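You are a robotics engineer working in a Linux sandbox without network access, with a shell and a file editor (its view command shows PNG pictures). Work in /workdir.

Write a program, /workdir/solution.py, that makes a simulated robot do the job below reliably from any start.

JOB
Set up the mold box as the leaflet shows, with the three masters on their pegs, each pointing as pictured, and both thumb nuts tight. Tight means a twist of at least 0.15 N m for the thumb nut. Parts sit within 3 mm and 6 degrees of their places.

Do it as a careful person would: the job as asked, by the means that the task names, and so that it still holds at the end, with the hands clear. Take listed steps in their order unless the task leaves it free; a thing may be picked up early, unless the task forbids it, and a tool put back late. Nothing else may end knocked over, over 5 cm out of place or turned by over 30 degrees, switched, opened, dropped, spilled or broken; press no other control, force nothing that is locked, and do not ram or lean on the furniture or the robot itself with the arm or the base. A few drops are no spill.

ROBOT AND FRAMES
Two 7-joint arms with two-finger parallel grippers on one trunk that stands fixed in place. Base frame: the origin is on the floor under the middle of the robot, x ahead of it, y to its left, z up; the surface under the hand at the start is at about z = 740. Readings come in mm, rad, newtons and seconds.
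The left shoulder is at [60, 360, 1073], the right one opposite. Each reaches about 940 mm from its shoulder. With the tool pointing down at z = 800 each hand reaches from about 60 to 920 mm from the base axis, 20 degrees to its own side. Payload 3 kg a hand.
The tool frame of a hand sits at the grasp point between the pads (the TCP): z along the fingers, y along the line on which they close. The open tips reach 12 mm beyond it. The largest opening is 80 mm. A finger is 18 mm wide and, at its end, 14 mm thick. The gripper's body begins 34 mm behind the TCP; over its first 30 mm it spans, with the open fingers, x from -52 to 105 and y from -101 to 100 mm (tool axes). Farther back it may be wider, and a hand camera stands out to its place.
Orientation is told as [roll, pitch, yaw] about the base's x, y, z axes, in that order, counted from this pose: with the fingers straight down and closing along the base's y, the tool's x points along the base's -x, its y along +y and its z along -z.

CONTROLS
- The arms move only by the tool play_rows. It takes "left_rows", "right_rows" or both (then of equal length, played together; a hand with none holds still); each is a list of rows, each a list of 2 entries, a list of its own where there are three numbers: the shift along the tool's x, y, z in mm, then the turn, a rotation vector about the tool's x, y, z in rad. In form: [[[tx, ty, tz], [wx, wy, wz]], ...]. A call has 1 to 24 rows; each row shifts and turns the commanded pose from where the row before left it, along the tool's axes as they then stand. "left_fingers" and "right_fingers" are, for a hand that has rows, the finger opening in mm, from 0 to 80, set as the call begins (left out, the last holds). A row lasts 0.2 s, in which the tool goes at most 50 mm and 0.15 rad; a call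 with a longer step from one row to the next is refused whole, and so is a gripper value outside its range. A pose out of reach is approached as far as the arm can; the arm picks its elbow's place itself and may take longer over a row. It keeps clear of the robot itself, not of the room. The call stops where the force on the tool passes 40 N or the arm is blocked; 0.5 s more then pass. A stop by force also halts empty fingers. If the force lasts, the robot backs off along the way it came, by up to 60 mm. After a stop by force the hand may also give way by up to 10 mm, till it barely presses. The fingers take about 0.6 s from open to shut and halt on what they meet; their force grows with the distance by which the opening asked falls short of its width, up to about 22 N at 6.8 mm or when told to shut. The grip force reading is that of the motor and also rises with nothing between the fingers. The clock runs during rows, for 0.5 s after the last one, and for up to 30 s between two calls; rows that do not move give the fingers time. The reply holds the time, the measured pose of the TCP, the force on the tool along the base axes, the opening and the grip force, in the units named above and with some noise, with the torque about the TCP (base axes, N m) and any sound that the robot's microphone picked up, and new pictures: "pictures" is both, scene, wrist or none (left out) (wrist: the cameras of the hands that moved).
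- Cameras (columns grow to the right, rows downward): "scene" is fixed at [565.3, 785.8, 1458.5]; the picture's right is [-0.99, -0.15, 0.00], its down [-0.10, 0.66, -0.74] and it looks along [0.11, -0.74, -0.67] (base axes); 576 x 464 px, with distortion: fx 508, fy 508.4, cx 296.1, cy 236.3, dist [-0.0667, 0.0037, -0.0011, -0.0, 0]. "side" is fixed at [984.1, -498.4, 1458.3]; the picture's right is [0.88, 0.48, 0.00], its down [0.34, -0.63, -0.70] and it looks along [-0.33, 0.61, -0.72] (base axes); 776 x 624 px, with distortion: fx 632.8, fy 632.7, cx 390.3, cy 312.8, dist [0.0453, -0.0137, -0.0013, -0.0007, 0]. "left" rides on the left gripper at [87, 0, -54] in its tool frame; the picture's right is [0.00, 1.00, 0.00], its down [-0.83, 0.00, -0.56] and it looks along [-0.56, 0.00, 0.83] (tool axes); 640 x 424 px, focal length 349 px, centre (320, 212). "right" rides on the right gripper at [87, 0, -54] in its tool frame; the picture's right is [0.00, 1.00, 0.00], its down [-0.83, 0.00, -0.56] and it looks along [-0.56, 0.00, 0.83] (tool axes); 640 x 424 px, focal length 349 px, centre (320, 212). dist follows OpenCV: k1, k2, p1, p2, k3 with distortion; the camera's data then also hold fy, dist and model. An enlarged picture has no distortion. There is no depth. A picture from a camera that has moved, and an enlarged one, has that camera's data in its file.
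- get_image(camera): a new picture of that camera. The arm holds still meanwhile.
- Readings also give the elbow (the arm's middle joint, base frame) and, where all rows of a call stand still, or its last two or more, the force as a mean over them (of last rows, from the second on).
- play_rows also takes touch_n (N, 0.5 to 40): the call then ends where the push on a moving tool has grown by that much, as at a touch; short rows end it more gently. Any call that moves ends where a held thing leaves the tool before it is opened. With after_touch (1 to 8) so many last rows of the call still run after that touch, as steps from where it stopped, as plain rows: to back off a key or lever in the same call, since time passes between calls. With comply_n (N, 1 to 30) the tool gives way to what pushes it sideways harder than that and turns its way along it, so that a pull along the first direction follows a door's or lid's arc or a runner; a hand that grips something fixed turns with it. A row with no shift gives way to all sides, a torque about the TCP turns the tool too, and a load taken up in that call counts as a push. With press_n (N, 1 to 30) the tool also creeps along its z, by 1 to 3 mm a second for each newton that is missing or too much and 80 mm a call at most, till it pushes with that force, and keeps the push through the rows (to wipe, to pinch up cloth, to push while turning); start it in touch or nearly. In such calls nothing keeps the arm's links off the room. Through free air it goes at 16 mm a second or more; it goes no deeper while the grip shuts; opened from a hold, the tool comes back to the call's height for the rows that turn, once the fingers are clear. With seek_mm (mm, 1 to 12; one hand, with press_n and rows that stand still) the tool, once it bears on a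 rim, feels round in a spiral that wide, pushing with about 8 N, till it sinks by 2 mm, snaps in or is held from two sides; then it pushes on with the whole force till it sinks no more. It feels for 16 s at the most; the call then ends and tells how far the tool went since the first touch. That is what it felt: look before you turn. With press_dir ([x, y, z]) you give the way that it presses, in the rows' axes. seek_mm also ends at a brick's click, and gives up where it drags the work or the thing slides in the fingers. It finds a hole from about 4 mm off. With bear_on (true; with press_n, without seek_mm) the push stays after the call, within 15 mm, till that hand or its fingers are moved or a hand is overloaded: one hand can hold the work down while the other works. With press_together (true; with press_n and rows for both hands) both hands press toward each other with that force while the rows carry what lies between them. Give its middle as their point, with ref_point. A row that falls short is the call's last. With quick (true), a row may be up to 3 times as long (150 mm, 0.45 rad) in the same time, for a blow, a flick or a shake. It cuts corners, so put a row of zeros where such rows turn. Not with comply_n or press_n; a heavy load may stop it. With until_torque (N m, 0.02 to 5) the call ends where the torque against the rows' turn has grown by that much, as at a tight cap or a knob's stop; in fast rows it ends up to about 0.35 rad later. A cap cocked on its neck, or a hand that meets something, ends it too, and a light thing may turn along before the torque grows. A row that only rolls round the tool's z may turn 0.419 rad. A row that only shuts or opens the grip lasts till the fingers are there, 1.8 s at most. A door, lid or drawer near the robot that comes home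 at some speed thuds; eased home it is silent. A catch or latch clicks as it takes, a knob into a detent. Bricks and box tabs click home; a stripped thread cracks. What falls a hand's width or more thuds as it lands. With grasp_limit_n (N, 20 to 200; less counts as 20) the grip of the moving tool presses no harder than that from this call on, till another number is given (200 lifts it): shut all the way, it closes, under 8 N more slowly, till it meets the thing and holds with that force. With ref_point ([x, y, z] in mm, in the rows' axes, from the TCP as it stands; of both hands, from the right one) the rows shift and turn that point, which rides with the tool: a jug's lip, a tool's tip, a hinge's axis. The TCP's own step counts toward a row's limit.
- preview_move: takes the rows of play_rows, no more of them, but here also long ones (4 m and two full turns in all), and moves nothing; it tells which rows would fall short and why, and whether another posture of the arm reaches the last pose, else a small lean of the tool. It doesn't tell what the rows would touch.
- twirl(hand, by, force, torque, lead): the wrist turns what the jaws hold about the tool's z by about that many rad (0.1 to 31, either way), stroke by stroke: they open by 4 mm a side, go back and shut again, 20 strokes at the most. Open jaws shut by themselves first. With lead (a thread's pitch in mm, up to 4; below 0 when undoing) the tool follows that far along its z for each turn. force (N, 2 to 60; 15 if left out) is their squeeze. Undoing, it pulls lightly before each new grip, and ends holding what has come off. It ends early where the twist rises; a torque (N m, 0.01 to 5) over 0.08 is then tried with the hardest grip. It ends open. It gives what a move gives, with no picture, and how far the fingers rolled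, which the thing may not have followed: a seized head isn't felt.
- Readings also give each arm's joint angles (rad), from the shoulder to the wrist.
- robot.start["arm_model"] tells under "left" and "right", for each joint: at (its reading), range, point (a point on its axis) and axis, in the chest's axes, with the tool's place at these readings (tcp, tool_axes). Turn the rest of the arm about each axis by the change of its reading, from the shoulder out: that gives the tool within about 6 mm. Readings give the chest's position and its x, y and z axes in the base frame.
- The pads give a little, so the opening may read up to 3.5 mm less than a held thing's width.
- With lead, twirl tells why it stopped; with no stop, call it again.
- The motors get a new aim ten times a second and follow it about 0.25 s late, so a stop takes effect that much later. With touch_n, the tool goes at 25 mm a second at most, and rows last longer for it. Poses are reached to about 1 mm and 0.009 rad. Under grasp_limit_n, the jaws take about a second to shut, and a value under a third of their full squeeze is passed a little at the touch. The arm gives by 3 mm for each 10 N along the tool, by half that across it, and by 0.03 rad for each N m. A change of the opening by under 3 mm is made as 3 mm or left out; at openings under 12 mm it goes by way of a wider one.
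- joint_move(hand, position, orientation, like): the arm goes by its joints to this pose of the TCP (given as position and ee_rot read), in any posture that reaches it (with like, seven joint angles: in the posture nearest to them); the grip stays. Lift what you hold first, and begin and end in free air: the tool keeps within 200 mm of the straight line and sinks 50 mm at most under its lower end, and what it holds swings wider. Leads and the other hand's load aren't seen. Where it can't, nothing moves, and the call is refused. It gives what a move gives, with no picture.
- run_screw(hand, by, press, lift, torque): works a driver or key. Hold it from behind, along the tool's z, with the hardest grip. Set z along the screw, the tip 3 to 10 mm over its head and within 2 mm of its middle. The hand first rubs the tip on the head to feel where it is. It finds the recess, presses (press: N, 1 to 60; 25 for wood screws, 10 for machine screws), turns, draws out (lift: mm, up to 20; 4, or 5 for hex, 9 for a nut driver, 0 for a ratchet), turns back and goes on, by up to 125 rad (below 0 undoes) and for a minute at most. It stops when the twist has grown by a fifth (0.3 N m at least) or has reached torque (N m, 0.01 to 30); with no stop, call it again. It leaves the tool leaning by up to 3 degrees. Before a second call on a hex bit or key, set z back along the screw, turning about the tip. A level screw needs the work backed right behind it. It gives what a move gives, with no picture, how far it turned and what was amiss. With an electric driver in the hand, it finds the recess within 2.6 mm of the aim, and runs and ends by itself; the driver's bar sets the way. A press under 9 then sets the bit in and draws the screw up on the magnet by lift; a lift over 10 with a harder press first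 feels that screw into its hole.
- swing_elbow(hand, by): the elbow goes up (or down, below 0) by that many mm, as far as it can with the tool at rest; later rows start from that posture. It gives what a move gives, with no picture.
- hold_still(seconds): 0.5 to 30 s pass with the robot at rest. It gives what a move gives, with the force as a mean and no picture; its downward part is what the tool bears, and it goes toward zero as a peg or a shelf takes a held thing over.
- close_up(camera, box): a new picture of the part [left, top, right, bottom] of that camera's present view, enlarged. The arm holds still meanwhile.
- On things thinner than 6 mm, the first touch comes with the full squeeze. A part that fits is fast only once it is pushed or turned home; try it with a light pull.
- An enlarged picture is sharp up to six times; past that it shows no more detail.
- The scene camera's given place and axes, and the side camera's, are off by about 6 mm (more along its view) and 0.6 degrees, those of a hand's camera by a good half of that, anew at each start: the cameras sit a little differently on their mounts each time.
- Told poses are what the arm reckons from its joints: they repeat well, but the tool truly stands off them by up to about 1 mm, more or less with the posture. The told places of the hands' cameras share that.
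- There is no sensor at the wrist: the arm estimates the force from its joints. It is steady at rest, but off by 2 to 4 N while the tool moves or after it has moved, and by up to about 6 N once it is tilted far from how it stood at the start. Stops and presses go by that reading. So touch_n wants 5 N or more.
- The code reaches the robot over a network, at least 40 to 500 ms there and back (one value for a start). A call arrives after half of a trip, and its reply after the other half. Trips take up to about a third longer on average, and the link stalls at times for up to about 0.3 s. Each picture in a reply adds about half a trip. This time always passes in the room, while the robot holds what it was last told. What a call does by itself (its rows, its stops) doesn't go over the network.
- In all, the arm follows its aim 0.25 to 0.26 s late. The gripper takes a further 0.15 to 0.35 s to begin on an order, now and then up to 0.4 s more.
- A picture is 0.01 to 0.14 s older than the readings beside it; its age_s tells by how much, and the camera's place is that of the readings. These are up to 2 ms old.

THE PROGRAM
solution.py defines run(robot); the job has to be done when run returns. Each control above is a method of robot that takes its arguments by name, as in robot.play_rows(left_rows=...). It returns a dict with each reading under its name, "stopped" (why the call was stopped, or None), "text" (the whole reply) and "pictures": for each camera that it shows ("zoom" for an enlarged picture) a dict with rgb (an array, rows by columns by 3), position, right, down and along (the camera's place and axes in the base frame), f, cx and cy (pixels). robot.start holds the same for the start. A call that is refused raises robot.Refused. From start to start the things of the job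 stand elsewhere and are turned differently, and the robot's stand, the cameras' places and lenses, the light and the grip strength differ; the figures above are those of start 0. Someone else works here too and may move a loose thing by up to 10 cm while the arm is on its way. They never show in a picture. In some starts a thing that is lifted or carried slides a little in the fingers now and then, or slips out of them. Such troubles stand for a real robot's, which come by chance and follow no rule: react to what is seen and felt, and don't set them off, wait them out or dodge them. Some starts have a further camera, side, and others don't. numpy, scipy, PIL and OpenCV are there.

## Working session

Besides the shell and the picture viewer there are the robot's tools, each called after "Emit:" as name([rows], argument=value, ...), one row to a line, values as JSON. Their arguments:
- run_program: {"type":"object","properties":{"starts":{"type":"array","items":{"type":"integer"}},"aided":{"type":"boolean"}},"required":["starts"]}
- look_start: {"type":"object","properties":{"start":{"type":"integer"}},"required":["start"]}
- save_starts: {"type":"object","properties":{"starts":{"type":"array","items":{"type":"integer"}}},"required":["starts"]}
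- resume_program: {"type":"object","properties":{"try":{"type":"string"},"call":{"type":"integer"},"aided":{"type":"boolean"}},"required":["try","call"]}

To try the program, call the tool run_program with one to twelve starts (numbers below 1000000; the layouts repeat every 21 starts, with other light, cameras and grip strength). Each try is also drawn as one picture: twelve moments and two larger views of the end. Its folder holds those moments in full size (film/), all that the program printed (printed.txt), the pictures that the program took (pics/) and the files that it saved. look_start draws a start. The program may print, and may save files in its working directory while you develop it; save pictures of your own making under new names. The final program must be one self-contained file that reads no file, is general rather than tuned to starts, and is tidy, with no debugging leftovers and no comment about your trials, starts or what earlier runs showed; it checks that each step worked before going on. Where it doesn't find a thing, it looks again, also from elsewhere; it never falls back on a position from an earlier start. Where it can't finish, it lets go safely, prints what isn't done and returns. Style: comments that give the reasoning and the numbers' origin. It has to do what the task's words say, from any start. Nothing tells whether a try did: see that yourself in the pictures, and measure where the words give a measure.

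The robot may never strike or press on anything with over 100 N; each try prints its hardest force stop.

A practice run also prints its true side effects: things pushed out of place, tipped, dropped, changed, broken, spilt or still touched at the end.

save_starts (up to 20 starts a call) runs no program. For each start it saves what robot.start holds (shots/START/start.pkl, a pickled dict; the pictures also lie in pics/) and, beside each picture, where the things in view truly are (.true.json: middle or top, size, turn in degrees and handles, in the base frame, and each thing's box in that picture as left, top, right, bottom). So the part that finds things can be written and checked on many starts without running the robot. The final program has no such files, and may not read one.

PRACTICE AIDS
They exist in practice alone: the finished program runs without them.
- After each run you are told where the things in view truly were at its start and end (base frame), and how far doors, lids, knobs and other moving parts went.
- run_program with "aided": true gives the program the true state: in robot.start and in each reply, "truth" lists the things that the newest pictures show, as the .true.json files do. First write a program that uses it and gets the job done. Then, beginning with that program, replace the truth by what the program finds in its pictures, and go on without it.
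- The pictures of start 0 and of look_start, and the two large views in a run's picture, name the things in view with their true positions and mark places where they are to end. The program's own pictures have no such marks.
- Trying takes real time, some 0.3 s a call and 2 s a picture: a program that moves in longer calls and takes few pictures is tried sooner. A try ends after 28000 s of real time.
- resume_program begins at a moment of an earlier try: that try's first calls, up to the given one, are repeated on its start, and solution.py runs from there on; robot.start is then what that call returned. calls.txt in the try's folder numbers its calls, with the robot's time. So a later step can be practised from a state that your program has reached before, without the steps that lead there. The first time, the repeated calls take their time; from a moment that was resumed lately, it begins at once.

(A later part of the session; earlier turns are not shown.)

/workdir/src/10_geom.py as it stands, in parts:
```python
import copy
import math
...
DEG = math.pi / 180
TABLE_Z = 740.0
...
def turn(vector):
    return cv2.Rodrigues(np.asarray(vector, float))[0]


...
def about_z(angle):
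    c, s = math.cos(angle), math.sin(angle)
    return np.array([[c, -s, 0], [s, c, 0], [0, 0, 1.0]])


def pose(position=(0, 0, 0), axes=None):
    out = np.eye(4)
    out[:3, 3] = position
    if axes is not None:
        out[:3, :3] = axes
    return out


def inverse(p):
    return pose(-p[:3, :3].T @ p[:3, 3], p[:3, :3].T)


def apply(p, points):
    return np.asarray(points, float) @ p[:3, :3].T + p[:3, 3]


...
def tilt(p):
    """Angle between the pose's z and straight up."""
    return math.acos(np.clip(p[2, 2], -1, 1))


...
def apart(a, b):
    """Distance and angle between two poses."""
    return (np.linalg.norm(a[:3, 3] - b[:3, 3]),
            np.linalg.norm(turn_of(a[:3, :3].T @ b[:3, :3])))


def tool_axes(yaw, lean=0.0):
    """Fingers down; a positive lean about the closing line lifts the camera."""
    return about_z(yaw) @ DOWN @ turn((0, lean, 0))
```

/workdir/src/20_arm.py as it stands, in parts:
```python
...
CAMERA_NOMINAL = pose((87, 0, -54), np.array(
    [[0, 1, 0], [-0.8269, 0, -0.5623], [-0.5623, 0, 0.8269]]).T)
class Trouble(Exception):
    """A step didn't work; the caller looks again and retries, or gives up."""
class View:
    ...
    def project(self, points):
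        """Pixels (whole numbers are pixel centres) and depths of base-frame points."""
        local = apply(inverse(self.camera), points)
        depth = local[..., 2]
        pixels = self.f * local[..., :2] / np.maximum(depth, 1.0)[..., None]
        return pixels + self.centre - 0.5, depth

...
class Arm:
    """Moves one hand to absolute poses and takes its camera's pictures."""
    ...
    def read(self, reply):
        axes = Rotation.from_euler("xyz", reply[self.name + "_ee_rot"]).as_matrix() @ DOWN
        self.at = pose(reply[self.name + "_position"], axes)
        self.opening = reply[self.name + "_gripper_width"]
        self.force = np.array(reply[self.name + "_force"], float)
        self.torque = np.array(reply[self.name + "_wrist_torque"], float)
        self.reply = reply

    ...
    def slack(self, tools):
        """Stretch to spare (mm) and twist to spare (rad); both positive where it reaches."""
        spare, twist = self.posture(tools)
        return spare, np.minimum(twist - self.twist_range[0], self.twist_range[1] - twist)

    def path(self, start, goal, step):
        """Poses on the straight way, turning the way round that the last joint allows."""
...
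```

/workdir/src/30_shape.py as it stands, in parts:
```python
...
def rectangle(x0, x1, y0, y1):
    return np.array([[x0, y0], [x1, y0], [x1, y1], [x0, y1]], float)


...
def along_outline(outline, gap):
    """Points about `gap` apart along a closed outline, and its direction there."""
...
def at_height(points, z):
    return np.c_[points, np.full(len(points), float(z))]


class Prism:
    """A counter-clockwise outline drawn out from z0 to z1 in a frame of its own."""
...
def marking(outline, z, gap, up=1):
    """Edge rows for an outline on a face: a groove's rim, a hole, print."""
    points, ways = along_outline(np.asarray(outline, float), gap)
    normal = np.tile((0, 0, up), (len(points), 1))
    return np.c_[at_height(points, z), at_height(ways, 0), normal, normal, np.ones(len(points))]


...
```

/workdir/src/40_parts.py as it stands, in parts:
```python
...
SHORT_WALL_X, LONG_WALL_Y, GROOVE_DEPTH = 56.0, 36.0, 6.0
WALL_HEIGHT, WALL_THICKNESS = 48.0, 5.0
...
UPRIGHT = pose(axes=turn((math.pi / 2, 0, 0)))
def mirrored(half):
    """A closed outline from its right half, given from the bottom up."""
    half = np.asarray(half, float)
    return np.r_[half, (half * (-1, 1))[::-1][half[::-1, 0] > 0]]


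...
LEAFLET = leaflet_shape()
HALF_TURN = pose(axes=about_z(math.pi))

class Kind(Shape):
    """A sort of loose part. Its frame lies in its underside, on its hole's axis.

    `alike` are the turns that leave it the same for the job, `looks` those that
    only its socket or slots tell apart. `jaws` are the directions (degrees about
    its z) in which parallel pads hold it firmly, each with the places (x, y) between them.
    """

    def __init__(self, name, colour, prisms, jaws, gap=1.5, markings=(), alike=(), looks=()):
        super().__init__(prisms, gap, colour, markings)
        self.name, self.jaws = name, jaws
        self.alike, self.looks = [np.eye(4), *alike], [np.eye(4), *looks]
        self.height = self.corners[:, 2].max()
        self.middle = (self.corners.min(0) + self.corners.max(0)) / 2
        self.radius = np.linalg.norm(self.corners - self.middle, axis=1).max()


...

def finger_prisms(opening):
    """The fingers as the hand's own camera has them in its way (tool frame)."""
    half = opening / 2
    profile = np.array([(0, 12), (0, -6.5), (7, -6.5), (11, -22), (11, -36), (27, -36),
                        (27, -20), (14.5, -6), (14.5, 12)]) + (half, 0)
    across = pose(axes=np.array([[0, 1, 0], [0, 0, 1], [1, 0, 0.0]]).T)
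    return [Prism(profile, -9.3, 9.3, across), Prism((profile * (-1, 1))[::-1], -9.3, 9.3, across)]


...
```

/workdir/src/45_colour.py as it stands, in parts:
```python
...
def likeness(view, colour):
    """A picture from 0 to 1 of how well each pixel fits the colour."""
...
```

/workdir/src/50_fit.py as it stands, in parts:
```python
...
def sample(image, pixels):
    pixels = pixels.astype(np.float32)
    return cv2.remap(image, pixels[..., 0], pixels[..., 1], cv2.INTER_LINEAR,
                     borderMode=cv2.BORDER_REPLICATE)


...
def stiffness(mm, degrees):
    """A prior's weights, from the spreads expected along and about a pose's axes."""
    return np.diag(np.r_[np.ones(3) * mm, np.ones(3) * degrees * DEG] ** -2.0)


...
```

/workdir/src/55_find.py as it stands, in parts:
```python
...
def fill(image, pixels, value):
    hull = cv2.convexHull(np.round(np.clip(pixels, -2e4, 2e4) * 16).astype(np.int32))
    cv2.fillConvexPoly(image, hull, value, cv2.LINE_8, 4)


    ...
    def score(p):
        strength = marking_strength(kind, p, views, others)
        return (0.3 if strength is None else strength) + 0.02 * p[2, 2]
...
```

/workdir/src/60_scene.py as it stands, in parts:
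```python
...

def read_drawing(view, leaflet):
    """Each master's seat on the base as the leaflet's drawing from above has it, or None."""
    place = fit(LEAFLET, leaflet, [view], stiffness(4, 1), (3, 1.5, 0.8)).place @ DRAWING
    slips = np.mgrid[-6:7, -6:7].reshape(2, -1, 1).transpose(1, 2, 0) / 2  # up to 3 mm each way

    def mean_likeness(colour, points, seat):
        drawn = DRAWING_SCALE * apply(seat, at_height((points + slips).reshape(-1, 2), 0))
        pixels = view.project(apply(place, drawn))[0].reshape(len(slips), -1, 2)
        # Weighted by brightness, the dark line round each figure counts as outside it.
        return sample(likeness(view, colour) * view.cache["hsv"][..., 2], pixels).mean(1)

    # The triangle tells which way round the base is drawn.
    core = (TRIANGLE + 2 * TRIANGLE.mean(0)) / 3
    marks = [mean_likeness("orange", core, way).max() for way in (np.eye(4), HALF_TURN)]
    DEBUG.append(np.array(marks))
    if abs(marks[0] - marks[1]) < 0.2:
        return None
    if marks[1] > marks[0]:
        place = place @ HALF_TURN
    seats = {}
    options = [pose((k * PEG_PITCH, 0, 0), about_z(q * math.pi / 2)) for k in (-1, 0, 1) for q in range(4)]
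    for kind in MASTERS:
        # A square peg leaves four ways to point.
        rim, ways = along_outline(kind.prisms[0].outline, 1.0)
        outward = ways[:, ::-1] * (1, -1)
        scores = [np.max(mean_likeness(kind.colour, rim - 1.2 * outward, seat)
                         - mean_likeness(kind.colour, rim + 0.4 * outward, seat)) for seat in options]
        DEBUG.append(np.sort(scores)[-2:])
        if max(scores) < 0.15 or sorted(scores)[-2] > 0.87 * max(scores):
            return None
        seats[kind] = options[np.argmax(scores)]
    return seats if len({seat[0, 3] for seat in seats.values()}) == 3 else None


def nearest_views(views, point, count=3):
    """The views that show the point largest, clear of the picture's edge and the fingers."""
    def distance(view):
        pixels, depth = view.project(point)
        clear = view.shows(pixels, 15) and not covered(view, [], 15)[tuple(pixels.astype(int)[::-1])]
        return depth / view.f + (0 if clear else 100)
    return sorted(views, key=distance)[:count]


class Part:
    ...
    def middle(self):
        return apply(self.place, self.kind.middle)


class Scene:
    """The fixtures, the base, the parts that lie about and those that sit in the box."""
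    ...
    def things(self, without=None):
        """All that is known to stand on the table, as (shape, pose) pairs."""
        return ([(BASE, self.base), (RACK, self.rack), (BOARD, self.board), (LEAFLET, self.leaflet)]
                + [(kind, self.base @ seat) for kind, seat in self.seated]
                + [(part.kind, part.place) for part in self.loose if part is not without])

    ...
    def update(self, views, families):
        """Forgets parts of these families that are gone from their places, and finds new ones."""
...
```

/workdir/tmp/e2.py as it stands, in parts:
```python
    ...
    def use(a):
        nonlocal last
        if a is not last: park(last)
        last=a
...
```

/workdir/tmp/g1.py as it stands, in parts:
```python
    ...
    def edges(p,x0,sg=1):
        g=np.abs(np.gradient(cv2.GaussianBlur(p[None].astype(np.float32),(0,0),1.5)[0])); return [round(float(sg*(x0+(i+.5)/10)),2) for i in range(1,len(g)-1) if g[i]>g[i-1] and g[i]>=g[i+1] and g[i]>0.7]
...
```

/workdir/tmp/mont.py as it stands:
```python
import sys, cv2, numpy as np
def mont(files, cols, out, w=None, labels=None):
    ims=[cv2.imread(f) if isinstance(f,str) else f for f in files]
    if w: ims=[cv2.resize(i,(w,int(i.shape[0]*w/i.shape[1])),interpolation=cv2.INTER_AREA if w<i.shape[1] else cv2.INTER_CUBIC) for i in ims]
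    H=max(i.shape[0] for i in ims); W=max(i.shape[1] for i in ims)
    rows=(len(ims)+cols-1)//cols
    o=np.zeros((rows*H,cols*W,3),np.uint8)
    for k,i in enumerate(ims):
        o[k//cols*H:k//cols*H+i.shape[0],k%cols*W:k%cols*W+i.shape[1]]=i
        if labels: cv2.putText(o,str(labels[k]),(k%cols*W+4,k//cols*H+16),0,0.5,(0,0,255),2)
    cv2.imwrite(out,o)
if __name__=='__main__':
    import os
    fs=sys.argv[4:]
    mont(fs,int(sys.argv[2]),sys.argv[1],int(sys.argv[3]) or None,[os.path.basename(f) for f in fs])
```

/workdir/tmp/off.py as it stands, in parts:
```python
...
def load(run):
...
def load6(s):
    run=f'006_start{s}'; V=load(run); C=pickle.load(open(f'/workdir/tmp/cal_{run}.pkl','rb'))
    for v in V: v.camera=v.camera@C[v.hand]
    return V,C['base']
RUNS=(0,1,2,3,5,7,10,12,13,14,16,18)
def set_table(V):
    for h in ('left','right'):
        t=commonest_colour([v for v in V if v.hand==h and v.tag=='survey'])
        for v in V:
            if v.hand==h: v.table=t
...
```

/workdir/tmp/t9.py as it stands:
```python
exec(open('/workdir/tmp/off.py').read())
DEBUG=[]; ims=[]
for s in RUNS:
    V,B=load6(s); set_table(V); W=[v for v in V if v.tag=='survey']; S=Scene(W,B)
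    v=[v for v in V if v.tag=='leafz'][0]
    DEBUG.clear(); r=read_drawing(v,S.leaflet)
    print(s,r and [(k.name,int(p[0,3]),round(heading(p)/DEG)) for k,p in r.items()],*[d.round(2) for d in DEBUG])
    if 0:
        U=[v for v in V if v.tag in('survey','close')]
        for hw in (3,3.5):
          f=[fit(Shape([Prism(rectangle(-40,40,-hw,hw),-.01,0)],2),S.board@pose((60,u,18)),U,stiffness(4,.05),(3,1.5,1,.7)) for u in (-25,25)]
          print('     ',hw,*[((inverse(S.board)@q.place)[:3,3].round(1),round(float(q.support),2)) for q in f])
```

View /workdir/tmp/m1.png

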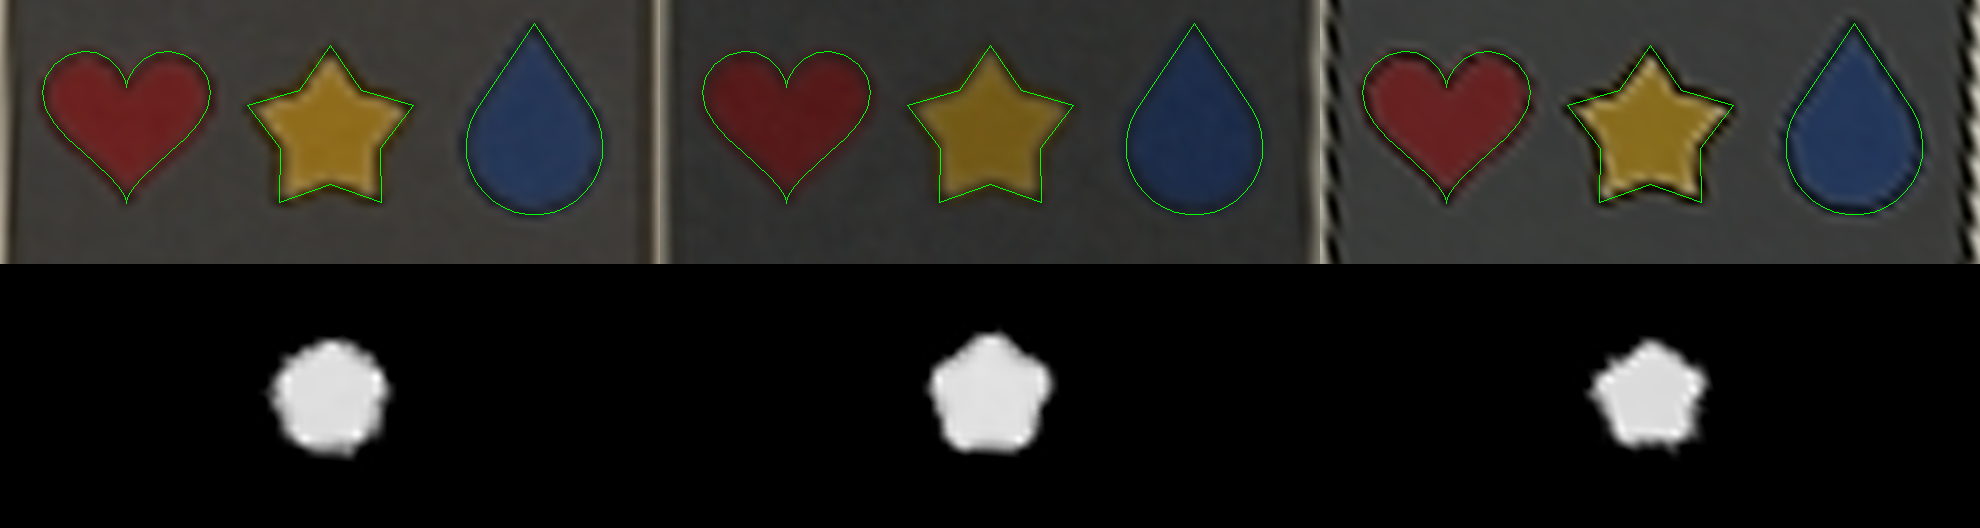

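```bash
cd /workdir; python3 - <<'E'
s=open('src/60_scene.py').read()
i=s.index('def read_drawing'); j=s.index('def nearest_views')
s=s[:i]+'''def read_drawing(view, leaflet):
    """Each master's seat on the base as the leaflet's drawing from above has it, or None."""
    place = fit(LEAFLET, leaflet, [view], stiffness(4, 1), (3, 1.5, 0.8)).place @ DRAWING
    slips = np.mgrid[-4:5, -4:5].reshape(2, -1, 1).transpose(1, 2, 0) / 2  # up to 2 mm each way

    def mean(image, points, seat):
        drawn = DRAWING_SCALE * apply(seat, at_height((points + slips).reshape(-1, 2), 0))
        return sample(image, view.project(apply(place, drawn))[0].reshape(len(slips), -1, 2)).mean(1)

    def clear_best(options, score):
        scores = [np.max(score(option)) for option in options]
        DEBUG.append(np.sort(scores)[-2:])
        if sorted(scores)[-2] > 0.85 * max(scores) - 0.02:
            raise Trouble("the leaflet's drawing is not clear")
        return options[np.argmax(scores)]

    # The triangle tells which way round the base is drawn.
    core = (TRIANGLE + 2 * TRIANGLE.mean(0)) / 3
    place = place @ clear_best([np.eye(4), HALF_TURN], lambda way: mean(likeness(view, "orange"), core, way))
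    seats, light = {}, view.rgb.max(2) / view.table.max()
    for kind in MASTERS:
        # Colour tells the peg. It blurs more than brightness, which tells the way it points.
        peg = clear_best([pose((k * PEG_PITCH, 0, 0)) for k in (-1, 0, 1)],
                         lambda seat: mean(likeness(view, kind.colour), arc(4), seat))
        rim, ways = along_outline(kind.prisms[0].outline, 1.0)
        outward = ways[:, ::-1] * (1, -1)
        seats[kind] = clear_best([peg @ pose(axes=about_z(q * math.pi / 2)) for q in range(4)],
                                 lambda seat: mean(light, rim - 1.6 * outward, seat)
                                 - mean(light, rim + 0.3 * outward, seat))
    return seats


'''+s[j:]
s=s.replace("drawing from above has it, or None.","drawing from above has it.")
open('src/60_scene.py','w').write(s)
E
sed -i 's/DEBUG.clear(); r=read_drawing(v,S.leaflet)/DEBUG.clear(); r=None\n    try: r=read_drawing(v,S.leaflet)\n    except Trouble: pass/' tmp/t9.py; python3 tmp/t9.py
```

```text
0 None [0.   0.92] [0. 1.] [0.06 0.11] [0. 1.] [0.09 0.22] [0. 1.] [0.06 0.09]
1 [('heart', -34, 180), ('star', 0, 0), ('drop', 34, 0)] [0.   0.93] [0. 1.] [0.07 0.14] [0. 1.] [0.1 0.3] [0. 1.] [0.06 0.11]
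2 [('heart', -34, 180), ('star', 0, 0), ('drop', 34, 0)] [0.   0.87] [0. 1.] [0.07 0.14] [0. 1.] [0.1  0.29] [0. 1.] [0.06 0.11]
3 [('heart', -34, 180), ('star', 0, 0), ('drop', 34, 0)] [0.   0.97] [0. 1.] [0.07 0.13] [0. 1.] [0.1  0.28] [0. 1.] [0.06 0.11]
5 [('heart', -34, 180), ('star', 0, 0), ('drop', 34, 0)] [0.   0.83] [0. 1.] [0.07 0.12] [0. 1.] [0.09 0.25] [0. 1.] [0.06 0.1 ]
7 None [0.   0.86] [0. 0.]
10 [('heart', -34, 180), ('star', 0, 0), ('drop', 34, 0)] [0.   0.93] [0. 1.] [0.09 0.18] [0. 1.] [0.11 0.39] [0. 1.] [0.08 0.15]
12 [('heart', -34, 180), ('star', 0, 0), ('drop', 34, 0)] [0.   0.98] [0. 1.] [0.06 0.12] [0. 1.] [0.09 0.27] [0. 1.] [0.06 0.11]
13 [('heart', -34, 180), ('star', 0, 0), ('drop', 34, 0)] [0.  0.8] [0. 1.] [0.09 0.18] [0. 1.] [0.11 0.43] [0. 1.] [0.09 0.16]
14 [('heart', -34, 180), ('star', 0, 0), ('drop', 34, 0)] [0.   0.95] [0. 1.] [0.09 0.16] [0. 1.] [0.1  0.33] [0. 1.] [0.06 0.11]
16 [('heart', -34, 180), ('star', 0, 0), ('drop', 34, 0)] [0.   0.99] [0. 1.] [0.09 0.16] [0. 1.] [0.12 0.41] [0. 1.] [0.1  0.17]
18 [('heart', -34, 180), ('star', 0, 0), ('drop', 34, 0)] [0.   0.83] [0. 1.] [0.09 0.17] [0. 1.] [0.11 0.39] [0. 1.] [0.08 0.15]
```

```bash
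cd /workdir; sed -i 's/0.85 \* max(scores) - 0.02/0.85 * max(scores) - 0.01/' src/60_scene.py; sed -i -E '/DEBUG\.append/d' src/60_scene.py; ls runs/006_start7 runs/006_start7/pics | head -24; tail -3 runs/006_start7/calls.txt | cut -c1-300; df -h /workdir | tail -1; du -sh runs; cat runs/006_start7/printed.txt | tail -5 | cut -c1-600
```

```text
runs/006_start7:
calls.txt
film
film.png
log.txt
pics
printed.txt
solution.py
views.pkl

runs/006_start7/pics:
000_left.json
000_left.png
000_right.json
000_right.png
000_scene.json
000_scene.png
000_side.json
000_side.png
003_left.json
003_left.png
006_left.json
006_left.png
007_zoom.json
106 185.7 s get_image
107 188.2 s play_rows
108 188.5 s get_image
/dev/vda        252G  2.1G   80G   3% /
462M	runs
```

```bash
cd /workdir; python3 - <<'E'
s=open('src/40_parts.py').read()
i=s.index('class Kind(Shape)'); j=s.index('def finger_prisms')
s=s[:i]+'''def jaws(closing, approach, centre, depths, cost=0.0, far_side=0.0):
    """Ways to hold a part, as (tool pose in the part's frame, cost).

    The pads close along `closing` at `centre`, with the TCP one of the `depths` short
    of it (the first is the firmest). The hand may lean about the closing line, and may
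    have its camera on either side; towards the part's middle that costs `far_side`.
    """
    ways = []
    for sign in (1, -1):
        y, z = sign * np.array(closing, float), np.array(approach, float)
        for lean in range(-48, 49, 12):
            axes = np.c_[np.cross(y, z), y, z] @ turn((0, lean * DEG, 0))
            extra = abs(lean) / 24 + far_side * (axes[0, 0] * centre[0] < 0)
            ways += [(pose(centre - depth * axes[:, 2], axes), cost + extra + 0.6 * k)
                     for k, depth in enumerate(depths)]
    return ways


def flank_jaws(degrees, centre, depths, cost=0.0, far_side=0.0):
    """Holds by the sides, from the part's top or, if it lies on that, from its underside."""
    closing = (math.cos(degrees * DEG), math.sin(degrees * DEG), 0)
    return (jaws(closing, (0, 0, -1), centre, depths, cost, far_side)
            + jaws(closing, (0, 0, 1), centre, depths, cost))


class Kind(Shape):
    """A sort of loose part. Its frame lies in its underside, on its hole's axis.

    `alike` are the turns that leave it the same for the job, `looks` those that
    only its socket tells apart.
    """

    def __init__(self, name, colour, prisms, ways, gap=1.5, markings=(), alike=(), looks=()):
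        super().__init__(prisms, gap, colour, markings)
        self.name, self.alike, self.looks = name, [np.eye(4), *alike], [np.eye(4), *looks]
        self.middle = (self.corners.min(0) + self.corners.max(0)) / 2
        self.radius = np.linalg.norm(self.corners - self.middle, axis=1).max()
        grips, widths, costs = [], [], []
        for grip, cost in ways:
            low, high = self.between_pads(grip)
            if high > low:
                grips.append(grip @ pose((0, (low + high) / 2, 0)))
                widths.append(high - low)
                costs.append(cost)
        self.grips, self.widths, self.costs = np.array(grips), np.array(widths), np.array(costs)

    def between_pads(self, grip):
        """Where along the closing line the two pads meet the part."""
        x, y, z = apply(inverse(grip), np.r_[self.edges[:, :3], self.corners]).T
        y = y[(np.abs(x) < 9) & (z > -6) & (z < 11)]
        return (y.min(), y.max()) if len(y) else (0, 0)


def master(name, colour, outline, holds, fold=1):
    """A master is 16 mm high, points along its +y and has a square socket underneath."""
    ways = [way for degrees, y, cost in holds for way in flank_jaws(degrees, (0, y, 8), (8, 10.5, 13), cost)]
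    turns = [pose(axes=about_z(2 * math.pi * k / fold)) for k in range(fold)]
    return Kind(name, colour, [Prism(outline, 0, 16)], ways, 1.5,
                [marking(rectangle(-3.22, 3.22, -3.22, 3.22), 0, 0.8, -1)],
                looks=turns[1:] + [t @ pose((0, 0, 16), turn((0, math.pi, 0))) for t in turns])


def heart_outline():
    """The classic heart curve, 28 mm wide; the socket is 3.1 mm nearer the tip than its origin."""
    t = np.linspace(0, 2 * math.pi, 40, endpoint=False)
    y = 13 * np.cos(t) - 5 * np.cos(2 * t) - 2 * np.cos(3 * t) - np.cos(4 * t)
    return np.c_[14 * np.sin(t) ** 3, -0.875 * y - 3.1]


def wall(name, colour, length, slot_x, slots_up):
    """Slots go half way through and are chamfered where they open."""
    slot = np.array([(2.85 + 2, 0), (2.85, 2.5), (2.85, 24)])
    half = np.r_[slot * (-1, 1) + (slot_x, 0), slot[::-1] + (slot_x, 0),
                 [(length / 2, 0), (length / 2, WALL_HEIGHT)]]
    if slots_up:
        half = (half * (1, -1) + (0, WALL_HEIGHT))[::-1]
    prism = Prism(mirrored(half), -WALL_THICKNESS / 2, WALL_THICKNESS / 2, UPRIGHT)
    ways = []
    for side in (-1, 1):
        # Held 20 mm off its middle, a wall lets the finger's root pass the stud beside it,
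        # and the camera sees its near end.
        for x in (20,) if slots_up else (20, 35):
            ways += flank_jaws(90, (side * x, 0, 24), (22, 25), far_side=1.5)
        # A wall that lies flat can only be taken across its height.
        for face in (-1, 1):
            for x in (0, length / 2 - 30, length / 2 - 9):
                ways += jaws((0, 0, 1), (0, face, 0), (side * x, 0, 24), (6, 10.5))
    return Kind(name, colour, [prism], ways, 2.5, alike=[HALF_TURN])


def bar():
    """Its z = 0 is the underside of its body; the feet reach 4.5 mm lower."""
    prism = Prism(mirrored([(39.5, 0), (42, -4.5), (52, -4.5), (52, 9.5)]), -10, 10, UPRIGHT)
    ways = []
    for x in (-28, -14, 0, 14, 28):
        ways += flank_jaws(90, (x, 0, 4.75), (6.5, 9), abs(x) / 28)
        ways += [way for face in (-1, 1) for way in jaws((0, 0, 1), (0, face, 0), (x, 0, 4.75), (9,))]
    return Kind("clamp bar", "black", [prism], ways, 2,
                [marking(arc(3.6), 9.5, 1), marking(arc(3.6), 0, 1, -1)], alike=[HALF_TURN])


# The masters' holds: closing direction, where along their y, and a cost for the less steady.
HEART = master("heart", "red", heart_outline(), [(90, 0, 0), (0, -6.5, 0.3), (45, -4, 0.6), (135, -4, 0.6)])
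STAR = master("star", "yellow", arc(1, start=90, end=450, count=10) * np.tile([[14.5], [8.7]], (5, 1)),
              [(90 + 72 * k, 0, 0) for k in range(5)], fold=5)
DROP = master("drop", "blue", np.r_[arc(11.4, (0, -2.35), 146.2, 393.8, 24), [(0, 18.15)]],
              [(0, -2.35, 0.2), (34, -2.35, 0), (146, -2.35, 0), (90, 0, 0.8)])
MASTERS = (HEART, STAR, DROP)
SHORT_WALL = wall("short wall", "white", 110, LONG_WALL_Y, True)
LONG_WALL = wall("long wall", "teal", 180, SHORT_WALL_X, False)
BAR = bar()
NUT = Kind("thumb nut", "yellow", [Prism(arc(12.5), 5, 14), Prism(arc(7, count=20), 0, 5)],
           [way for a in range(0, 180, 15) for way in flank_jaws(a, (0, 0, 9.5), (6, 8.5, 11))],
           1.5, [marking(arc(4.1), 14, 1), marking(arc(4.1), 0, 1, -1)],
           alike=[pose(axes=about_z(a * DEG)) for a in range(30, 360, 30)])


'''+s[j:]
open('src/40_parts.py','w').write(s)
E
cat > src/70_plan.py <<'E'
# ---------------------------------------------------------------------------
# Planning: what the hand would touch, and which grips work at both ends
# ---------------------------------------------------------------------------


def lattice(x0, x1, y0, y1, z, gap):
    xs, ys = (np.linspace(a, b, 1 + math.ceil((b - a) / gap)) for a, b in ((x0, x1), (y0, y1)))
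    return at_height(np.stack(np.meshgrid(xs, ys), -1).reshape(-1, 2), z)


def hand_points():
    """Points on the hand's outside (tool frame), measured with the other hand's camera.

    Returns them for shut fingers, and for each the side to which opening moves it.
    """
    finger = np.concatenate([lattice(-9, 9, 0, 14.2, 12, 3.6)] + [
        lattice(-half, half, outer - 10, outer, z, 5)
        for half, outer, z in ((9, 14.2, 3), (9, 14.2, -6), (10, 20, -14), (10.5, 26, -22))])
    rest = np.concatenate([
        lattice(-20, 20, -101, 101, -33, 6), lattice(-30, 30, -101, 101, -80, 15),  # body
        lattice(-52, -28, -17, 17, -45, 6), lattice(-52, -28, -17, 17, -80, 12),  # plug
        lattice(74, 110, -15, 15, -47, 6), lattice(74, 110, -15, 15, -75, 12),  # camera
        lattice(30, 74, -8, 8, -68, 8),  # its stalk
        at_height(arc(55, count=24), -100), at_height(arc(90, count=24), -135)])  # wrist
    return (np.r_[finger, finger * (1, -1, 1), rest].astype(np.float32),
            np.repeat([1, -1, 0], [len(finger), len(finger), len(rest)]).astype(np.float32))


HAND, HAND_SIDES = hand_points()


class Relief:
    """The height of whatever stands at each square millimetre of the work area."""

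    def __init__(self, things):
        self.heights = np.full((AREA_HIGH - AREA_LOW).astype(int), TABLE_Z, np.float32)
        slabs = []
        for shape, place in things:
            if shape is LEAFLET:
                slabs += [apply(place, at_height(rectangle(-211, 211, v, 200), 5 + (v + 4) * 1.73))
                          for v in range(-2, 150, 4)]
            else:
                slabs += [apply(place, prism.corners) for prism in shape.prisms]
        for slab in sorted(slabs, key=lambda corners: corners[:, 2].max()):
            fill(self.heights, (slab[:, :2] - AREA_LOW)[:, ::-1], float(slab[:, 2].max()))
        self.widened = {}

    def under(self, points, margin):
        """The greatest height within `margin` mm of each point."""
        if margin not in self.widened:
            disc = cv2.getStructuringElement(cv2.MORPH_ELLIPSE, (2 * margin + 1,) * 2)
            self.widened[margin] = cv2.dilate(self.heights, disc)
        cells = np.clip(points[..., :2] - AREA_LOW + 0.5, 0, AREA_HIGH - AREA_LOW - 1).astype(int)
        return self.widened[margin][cells[..., 0], cells[..., 1]]

    def headroom(self, tools, openings, margin, load=None):
        """For each tool pose, how far hand and load could sink before they touch."""
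        tools = np.reshape(tools, (-1, 4, 4)).astype(np.float32)
        points, sides = HAND, HAND_SIDES
        if load is not None:
            points, sides = np.r_[points, load], np.r_[sides, np.zeros(len(load))]
        spread = np.reshape(openings, (-1, 1, 1)) / 2 * sides[:, None] * tools[:, None, :3, 1]
        points = points @ tools[:, :3, :3].transpose(0, 2, 1) + tools[:, None, :3, 3] + spread
        return np.min(points[..., 2] - self.under(points, margin), 1)


def reach_cost(arm, tools):
    """Infinite out of reach; it rises towards full stretch and the wrist's stops."""
    stretch, twist = arm.slack(tools)
    cost = np.maximum(0, 35 - stretch) / 25 + np.maximum(0, 0.7 - twist) * 2
    return np.where((stretch > 8) & (twist > 0.1), cost, np.inf)


def pose_cost(arm, relief, tools, widths, spares):
    """The cost of having the hand at each pose round a part, and the opening to use.

    The fingers get the first of the `spares` (mm beyond the part's width) that has room.
    """
    cost = reach_cost(arm, tools) + np.where(tools[:, 2, 2] < -0.6, 0, np.inf)
    best, openings = np.full(len(tools), np.inf), np.zeros(len(tools))
    some = np.flatnonzero(np.isfinite(cost))
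    some = some[relief.headroom(tools[some], widths[some], 1) > 0.9] if len(some) else some
    for k, spare in enumerate(spares if len(some) else ()):
        # Under 12 mm the gripper would go by way of a wider opening.
        opening = np.clip(widths[some] + spare, 13, 80)
        tight, easy = (relief.headroom(tools[some], opening, margin) for margin in (1, 4))
        here = cost[some] + 0.4 * k + np.select([easy > 2.5, easy > 0.9, tight > 0.9], [0, 0.4, 1.5], np.inf)
        openings[some] = np.where(here < best[some], opening, openings[some])
        best[some] = np.minimum(best[some], here)
    return best, openings


def seating_cost(arm, relief, kind, grips, widths, targets):
    """For each grip: the least cost of setting the part at a target, which one, and the opening."""
    results = [pose_cost(arm, relief, target @ grips, widths, (12, 7)) for target in targets]
    costs, openings = (np.array(column) for column in zip(*results))
    if kind is NUT:
        # A nut is turned about the tool's axis, so that has to be the nut's.
        costs[:, grips[:, 2, 2] > -math.cos(6 * DEG)] = np.inf
    which, every = np.argmin(costs, 0), np.arange(len(grips))
    return costs[which, every], which, openings[which, every]


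def askew(kind):
    """Turns away from a true grip, with their cost, that bring a far part within reach.

    The closing pads draw the part into line: a bar swings round on the table, and
    a wall tips in its slot, which allows it about 6 degrees.
    """
    rolls = (0, -5, 5, -10, 10) if kind in (SHORT_WALL, LONG_WALL) else (0, -6, 6)
    yaws = (0, -15, 15, -30, 30) if kind is BAR else (0,)
    return [(roll * DEG, yaw * DEG, 2 * bool(roll or yaw) + abs(roll) / 4 + abs(yaw) / 20)
            for roll in rolls for yaw in yaws]


Grasp = collections.namedtuple("Grasp", "cost arm part grip width tool opening")


def grasps(arm, relief, part, skews):
    """All the ways in which the arm can take the part where it lies, the cheapest first."""
    kind, found = part.kind, []
    for roll, yaw, extra in skews:
        tools = part.place @ kind.grips
        # Both turns are about the point of the part's underside below the TCP.
        pivots = apply(part.place, kind.grips[:, :3, 3] * (1, 1, 0))
        change = about_z(yaw) @ turn(roll * part.place[:3, 0])
        tools[:, :3, 3] = pivots + (tools[:, :3, 3] - pivots) @ change.T
        tools[:, :3, :3] = change @ tools[:, :3, :3]
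        across = kind.widths / math.cos(yaw) + 30 * math.tan(abs(yaw))
        costs, openings = pose_cost(arm, relief, tools, across, (20, 13, 8))
        found += [Grasp(costs[k] + kind.costs[k] + extra, arm, part, kind.grips[k], kind.widths[k],
                        tools[k], openings[k]) for k in np.flatnonzero(np.isfinite(costs))]
    return sorted(found, key=lambda grasp: grasp.cost)


def viewpoint(arm, relief, point, yaw, distance, opening=80, load=None):
    """A tool pose, as near to this yaw and distance as can be, whose camera looks at the point."""
    tools, costs = [], []
    for off in np.arange(-180, 180, 15) * DEG:
        for lean in np.arange(-36, 25, 12) * DEG:
            axes = tool_axes(yaw + off, lean)
            camera = pose(axes=axes) @ CAMERA_NOMINAL
            for farther in (0, 40, 90, 160, 260):
                tools.append(pose(point - (distance + farther) * camera[:3, 2] - camera[:3, 3], axes))
                costs.append(2 * abs(off) + 2 * abs(lean) + farther / 60)
    tools = np.array(tools)
    costs = costs + reach_cost(arm, tools)
    # Nearer than 330 mm to the trunk's axis the arm is in its own way.
    costs[tools[:, 0, 3] < 330] = np.inf
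    for k in np.argsort(costs):
        if np.isfinite(costs[k]) and relief.headroom(tools[k], opening, 8, load)[0] > 20:
            return tools[k]
    return None


E
sed -i 's/^import copy$/import collections\nimport copy/' src/10_geom.py
cat > tmp/t10.py <<'E'
import time; t0=time.time()
exec(open('/workdir/tmp/off.py').read())
print('import',time.time()-t0,{k.name:len(k.grips) for k in MASTERS+(SHORT_WALL,LONG_WALL,BAR,NUT)},len(HAND))
import os
class Fake: pass
r=Fake(); r.start=pickle.load(open('/workdir/shots/0/start.pkl','rb')); arms=[Arm(r,'left'),Arm(r,'right')]
KIND={k.name:k for k in MASTERS+(SHORT_WALL,LONG_WALL,BAR,NUT)}
def scene(s):
    f=f'/workdir/tmp/scene{s}.pkl'
    if not os.path.exists(f):
        V,B=load6(s); set_table(V); W=[v for v in V if v.tag=='survey']; S=Scene(W,B); S.update(W,FAMILIES)
        pickle.dump({**S.__dict__,'loose':[(p.kind.name,p.place) for p in S.loose]},open(f,'wb'))
    S=Scene.__new__(Scene); S.__dict__.update(pickle.load(open(f,'rb'))); S.loose=[Part(KIND[n],p) for n,p in S.loose]; return S
def desc(g): return f"{g.arm.name[0]} c{g.cost:.1f} lean{math.degrees(math.acos(-g.grip[2,2])):.0f} tcpz{g.grip[2,3]:.0f} w{g.width:.0f} op{g.opening:.0f}"
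if __name__=='__main__':
  for s in RUNS:
    S=scene(s); t0=time.time(); out=[]
    for p in S.loose:
        R=Relief(S.things(p)); G=sorted([g for a in arms for g in grasps(a,R,p,askew(p.kind)[:1])],key=lambda g:g.cost)
        if not G: G=sorted([g for a in arms for g in grasps(a,R,p,askew(p.kind)[1:])],key=lambda g:g.cost); out.append('ASKEW')
        if not G or G[0].cost>1: out.append(f"{p.kind.name} {p.middle[:2].round()} t{tilt(p.place)/DEG:.0f}: {len(G)} "+(desc(G[0]) if G else 'NONE')+';')
    print(s,f'{time.time()-t0:.1f}s',*out)
E
export OMP_NUM_THREADS=1 OPENBLAS_NUM_THREADS=1; time python3 tmp/t10.py
```

```text
import 1.0189409255981445 {'heart': 432, 'star': 540, 'drop': 432, 'short wall': 576, 'long wall': 720, 'clamp bar': 540, 'thumb nut': 1296} 715
0 0.5s heart [796. -42.] t1: 20 r c2.1 lean12 tcpz18 w25 op45; thumb nut [ 840. -210.] t3: 70 r c1.1 lean12 tcpz18 w25 op45; thumb nut [881.  80.] t5: 3 l c3.5 lean36 tcpz16 w25 op45; ASKEW clamp bar [ 762. -149.] t17: 16 r c5.9 lean0 tcpz14 w20 op33;
1 0.8s star [814.  19.] t2: 25 l c1.9 lean12 tcpz18 w26 op46; clamp bar [ 603. -238.] t17: 9 r c1.4 lean0 tcpz14 w20 op33; clamp bar [ 753. -165.] t4: 11 r c1.1 lean0 tcpz14 w20 op40;
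2 0.8s ASKEW heart [889. -55.] t0: 0 NONE; ASKEW clamp bar [ 714. -144.] t1: 40 r c5.0 lean0 tcpz14 w20 op40; ASKEW clamp bar [901. 195.] t1: 0 NONE;
3 0.8s thumb nut [ 857. -217.] t3: 8 r c2.3 lean12 tcpz18 w25 op45; ASKEW clamp bar [ 664. -145.] t16: 38 r c4.5 lean0 tcpz14 w20 op40; ASKEW clamp bar [ 816. -273.] t19: 0 NONE;
5 0.6s ASKEW long wall [885. 391.] t0: 56 l c5.2 lean0 tcpz46 w5 op25; drop [ 864. -156.] t1: 25 r c1.8 lean24 tcpz18 w23 op43;
7 0.6s drop [ 641. -132.] t29: 56 l c1.5 lean12 tcpz18 w23 op43;
10 0.4s heart [837.  -1.] t1: 3 l c3.2 lean24 tcpz20 w25 op45; thumb nut [802.  98.] t3: 65 l c1.1 lean12 tcpz15 w25 op45; clamp bar [ 570. -231.] t2: 42 r c1.4 lean0 tcpz11 w20 op33;
12 0.3s heart [ 777. -131.] t28: 29 r c1.6 lean0 tcpz21 w25 op45; ASKEW thumb nut [812.  63.] t52: 0 NONE; thumb nut [ 871. -107.] t6: 2 r c3.8 lean36 tcpz18 w25 op33;
13 0.7s ASKEW clamp bar [ 893. -242.] t1: 0 NONE;
14 0.4s ASKEW heart [578. -73.] t90: 0 NONE; thumb nut [ 826. -159.] t2: 19 r c1.5 lean12 tcpz18 w25 op45;
16 0.5s drop [819.   0.] t30: 4 r c5.3 lean48 tcpz17 w32 op52; star [872. -51.] t0: 1 r c3.3 lean36 tcpz19 w26 op46;
18 0.5s thumb nut [ 856. -267.] t3: 74 r c1.3 lean12 tcpz15 w25 op45;
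real	1m40.471s
user	1m38.787s
sys	0m3.264s
```

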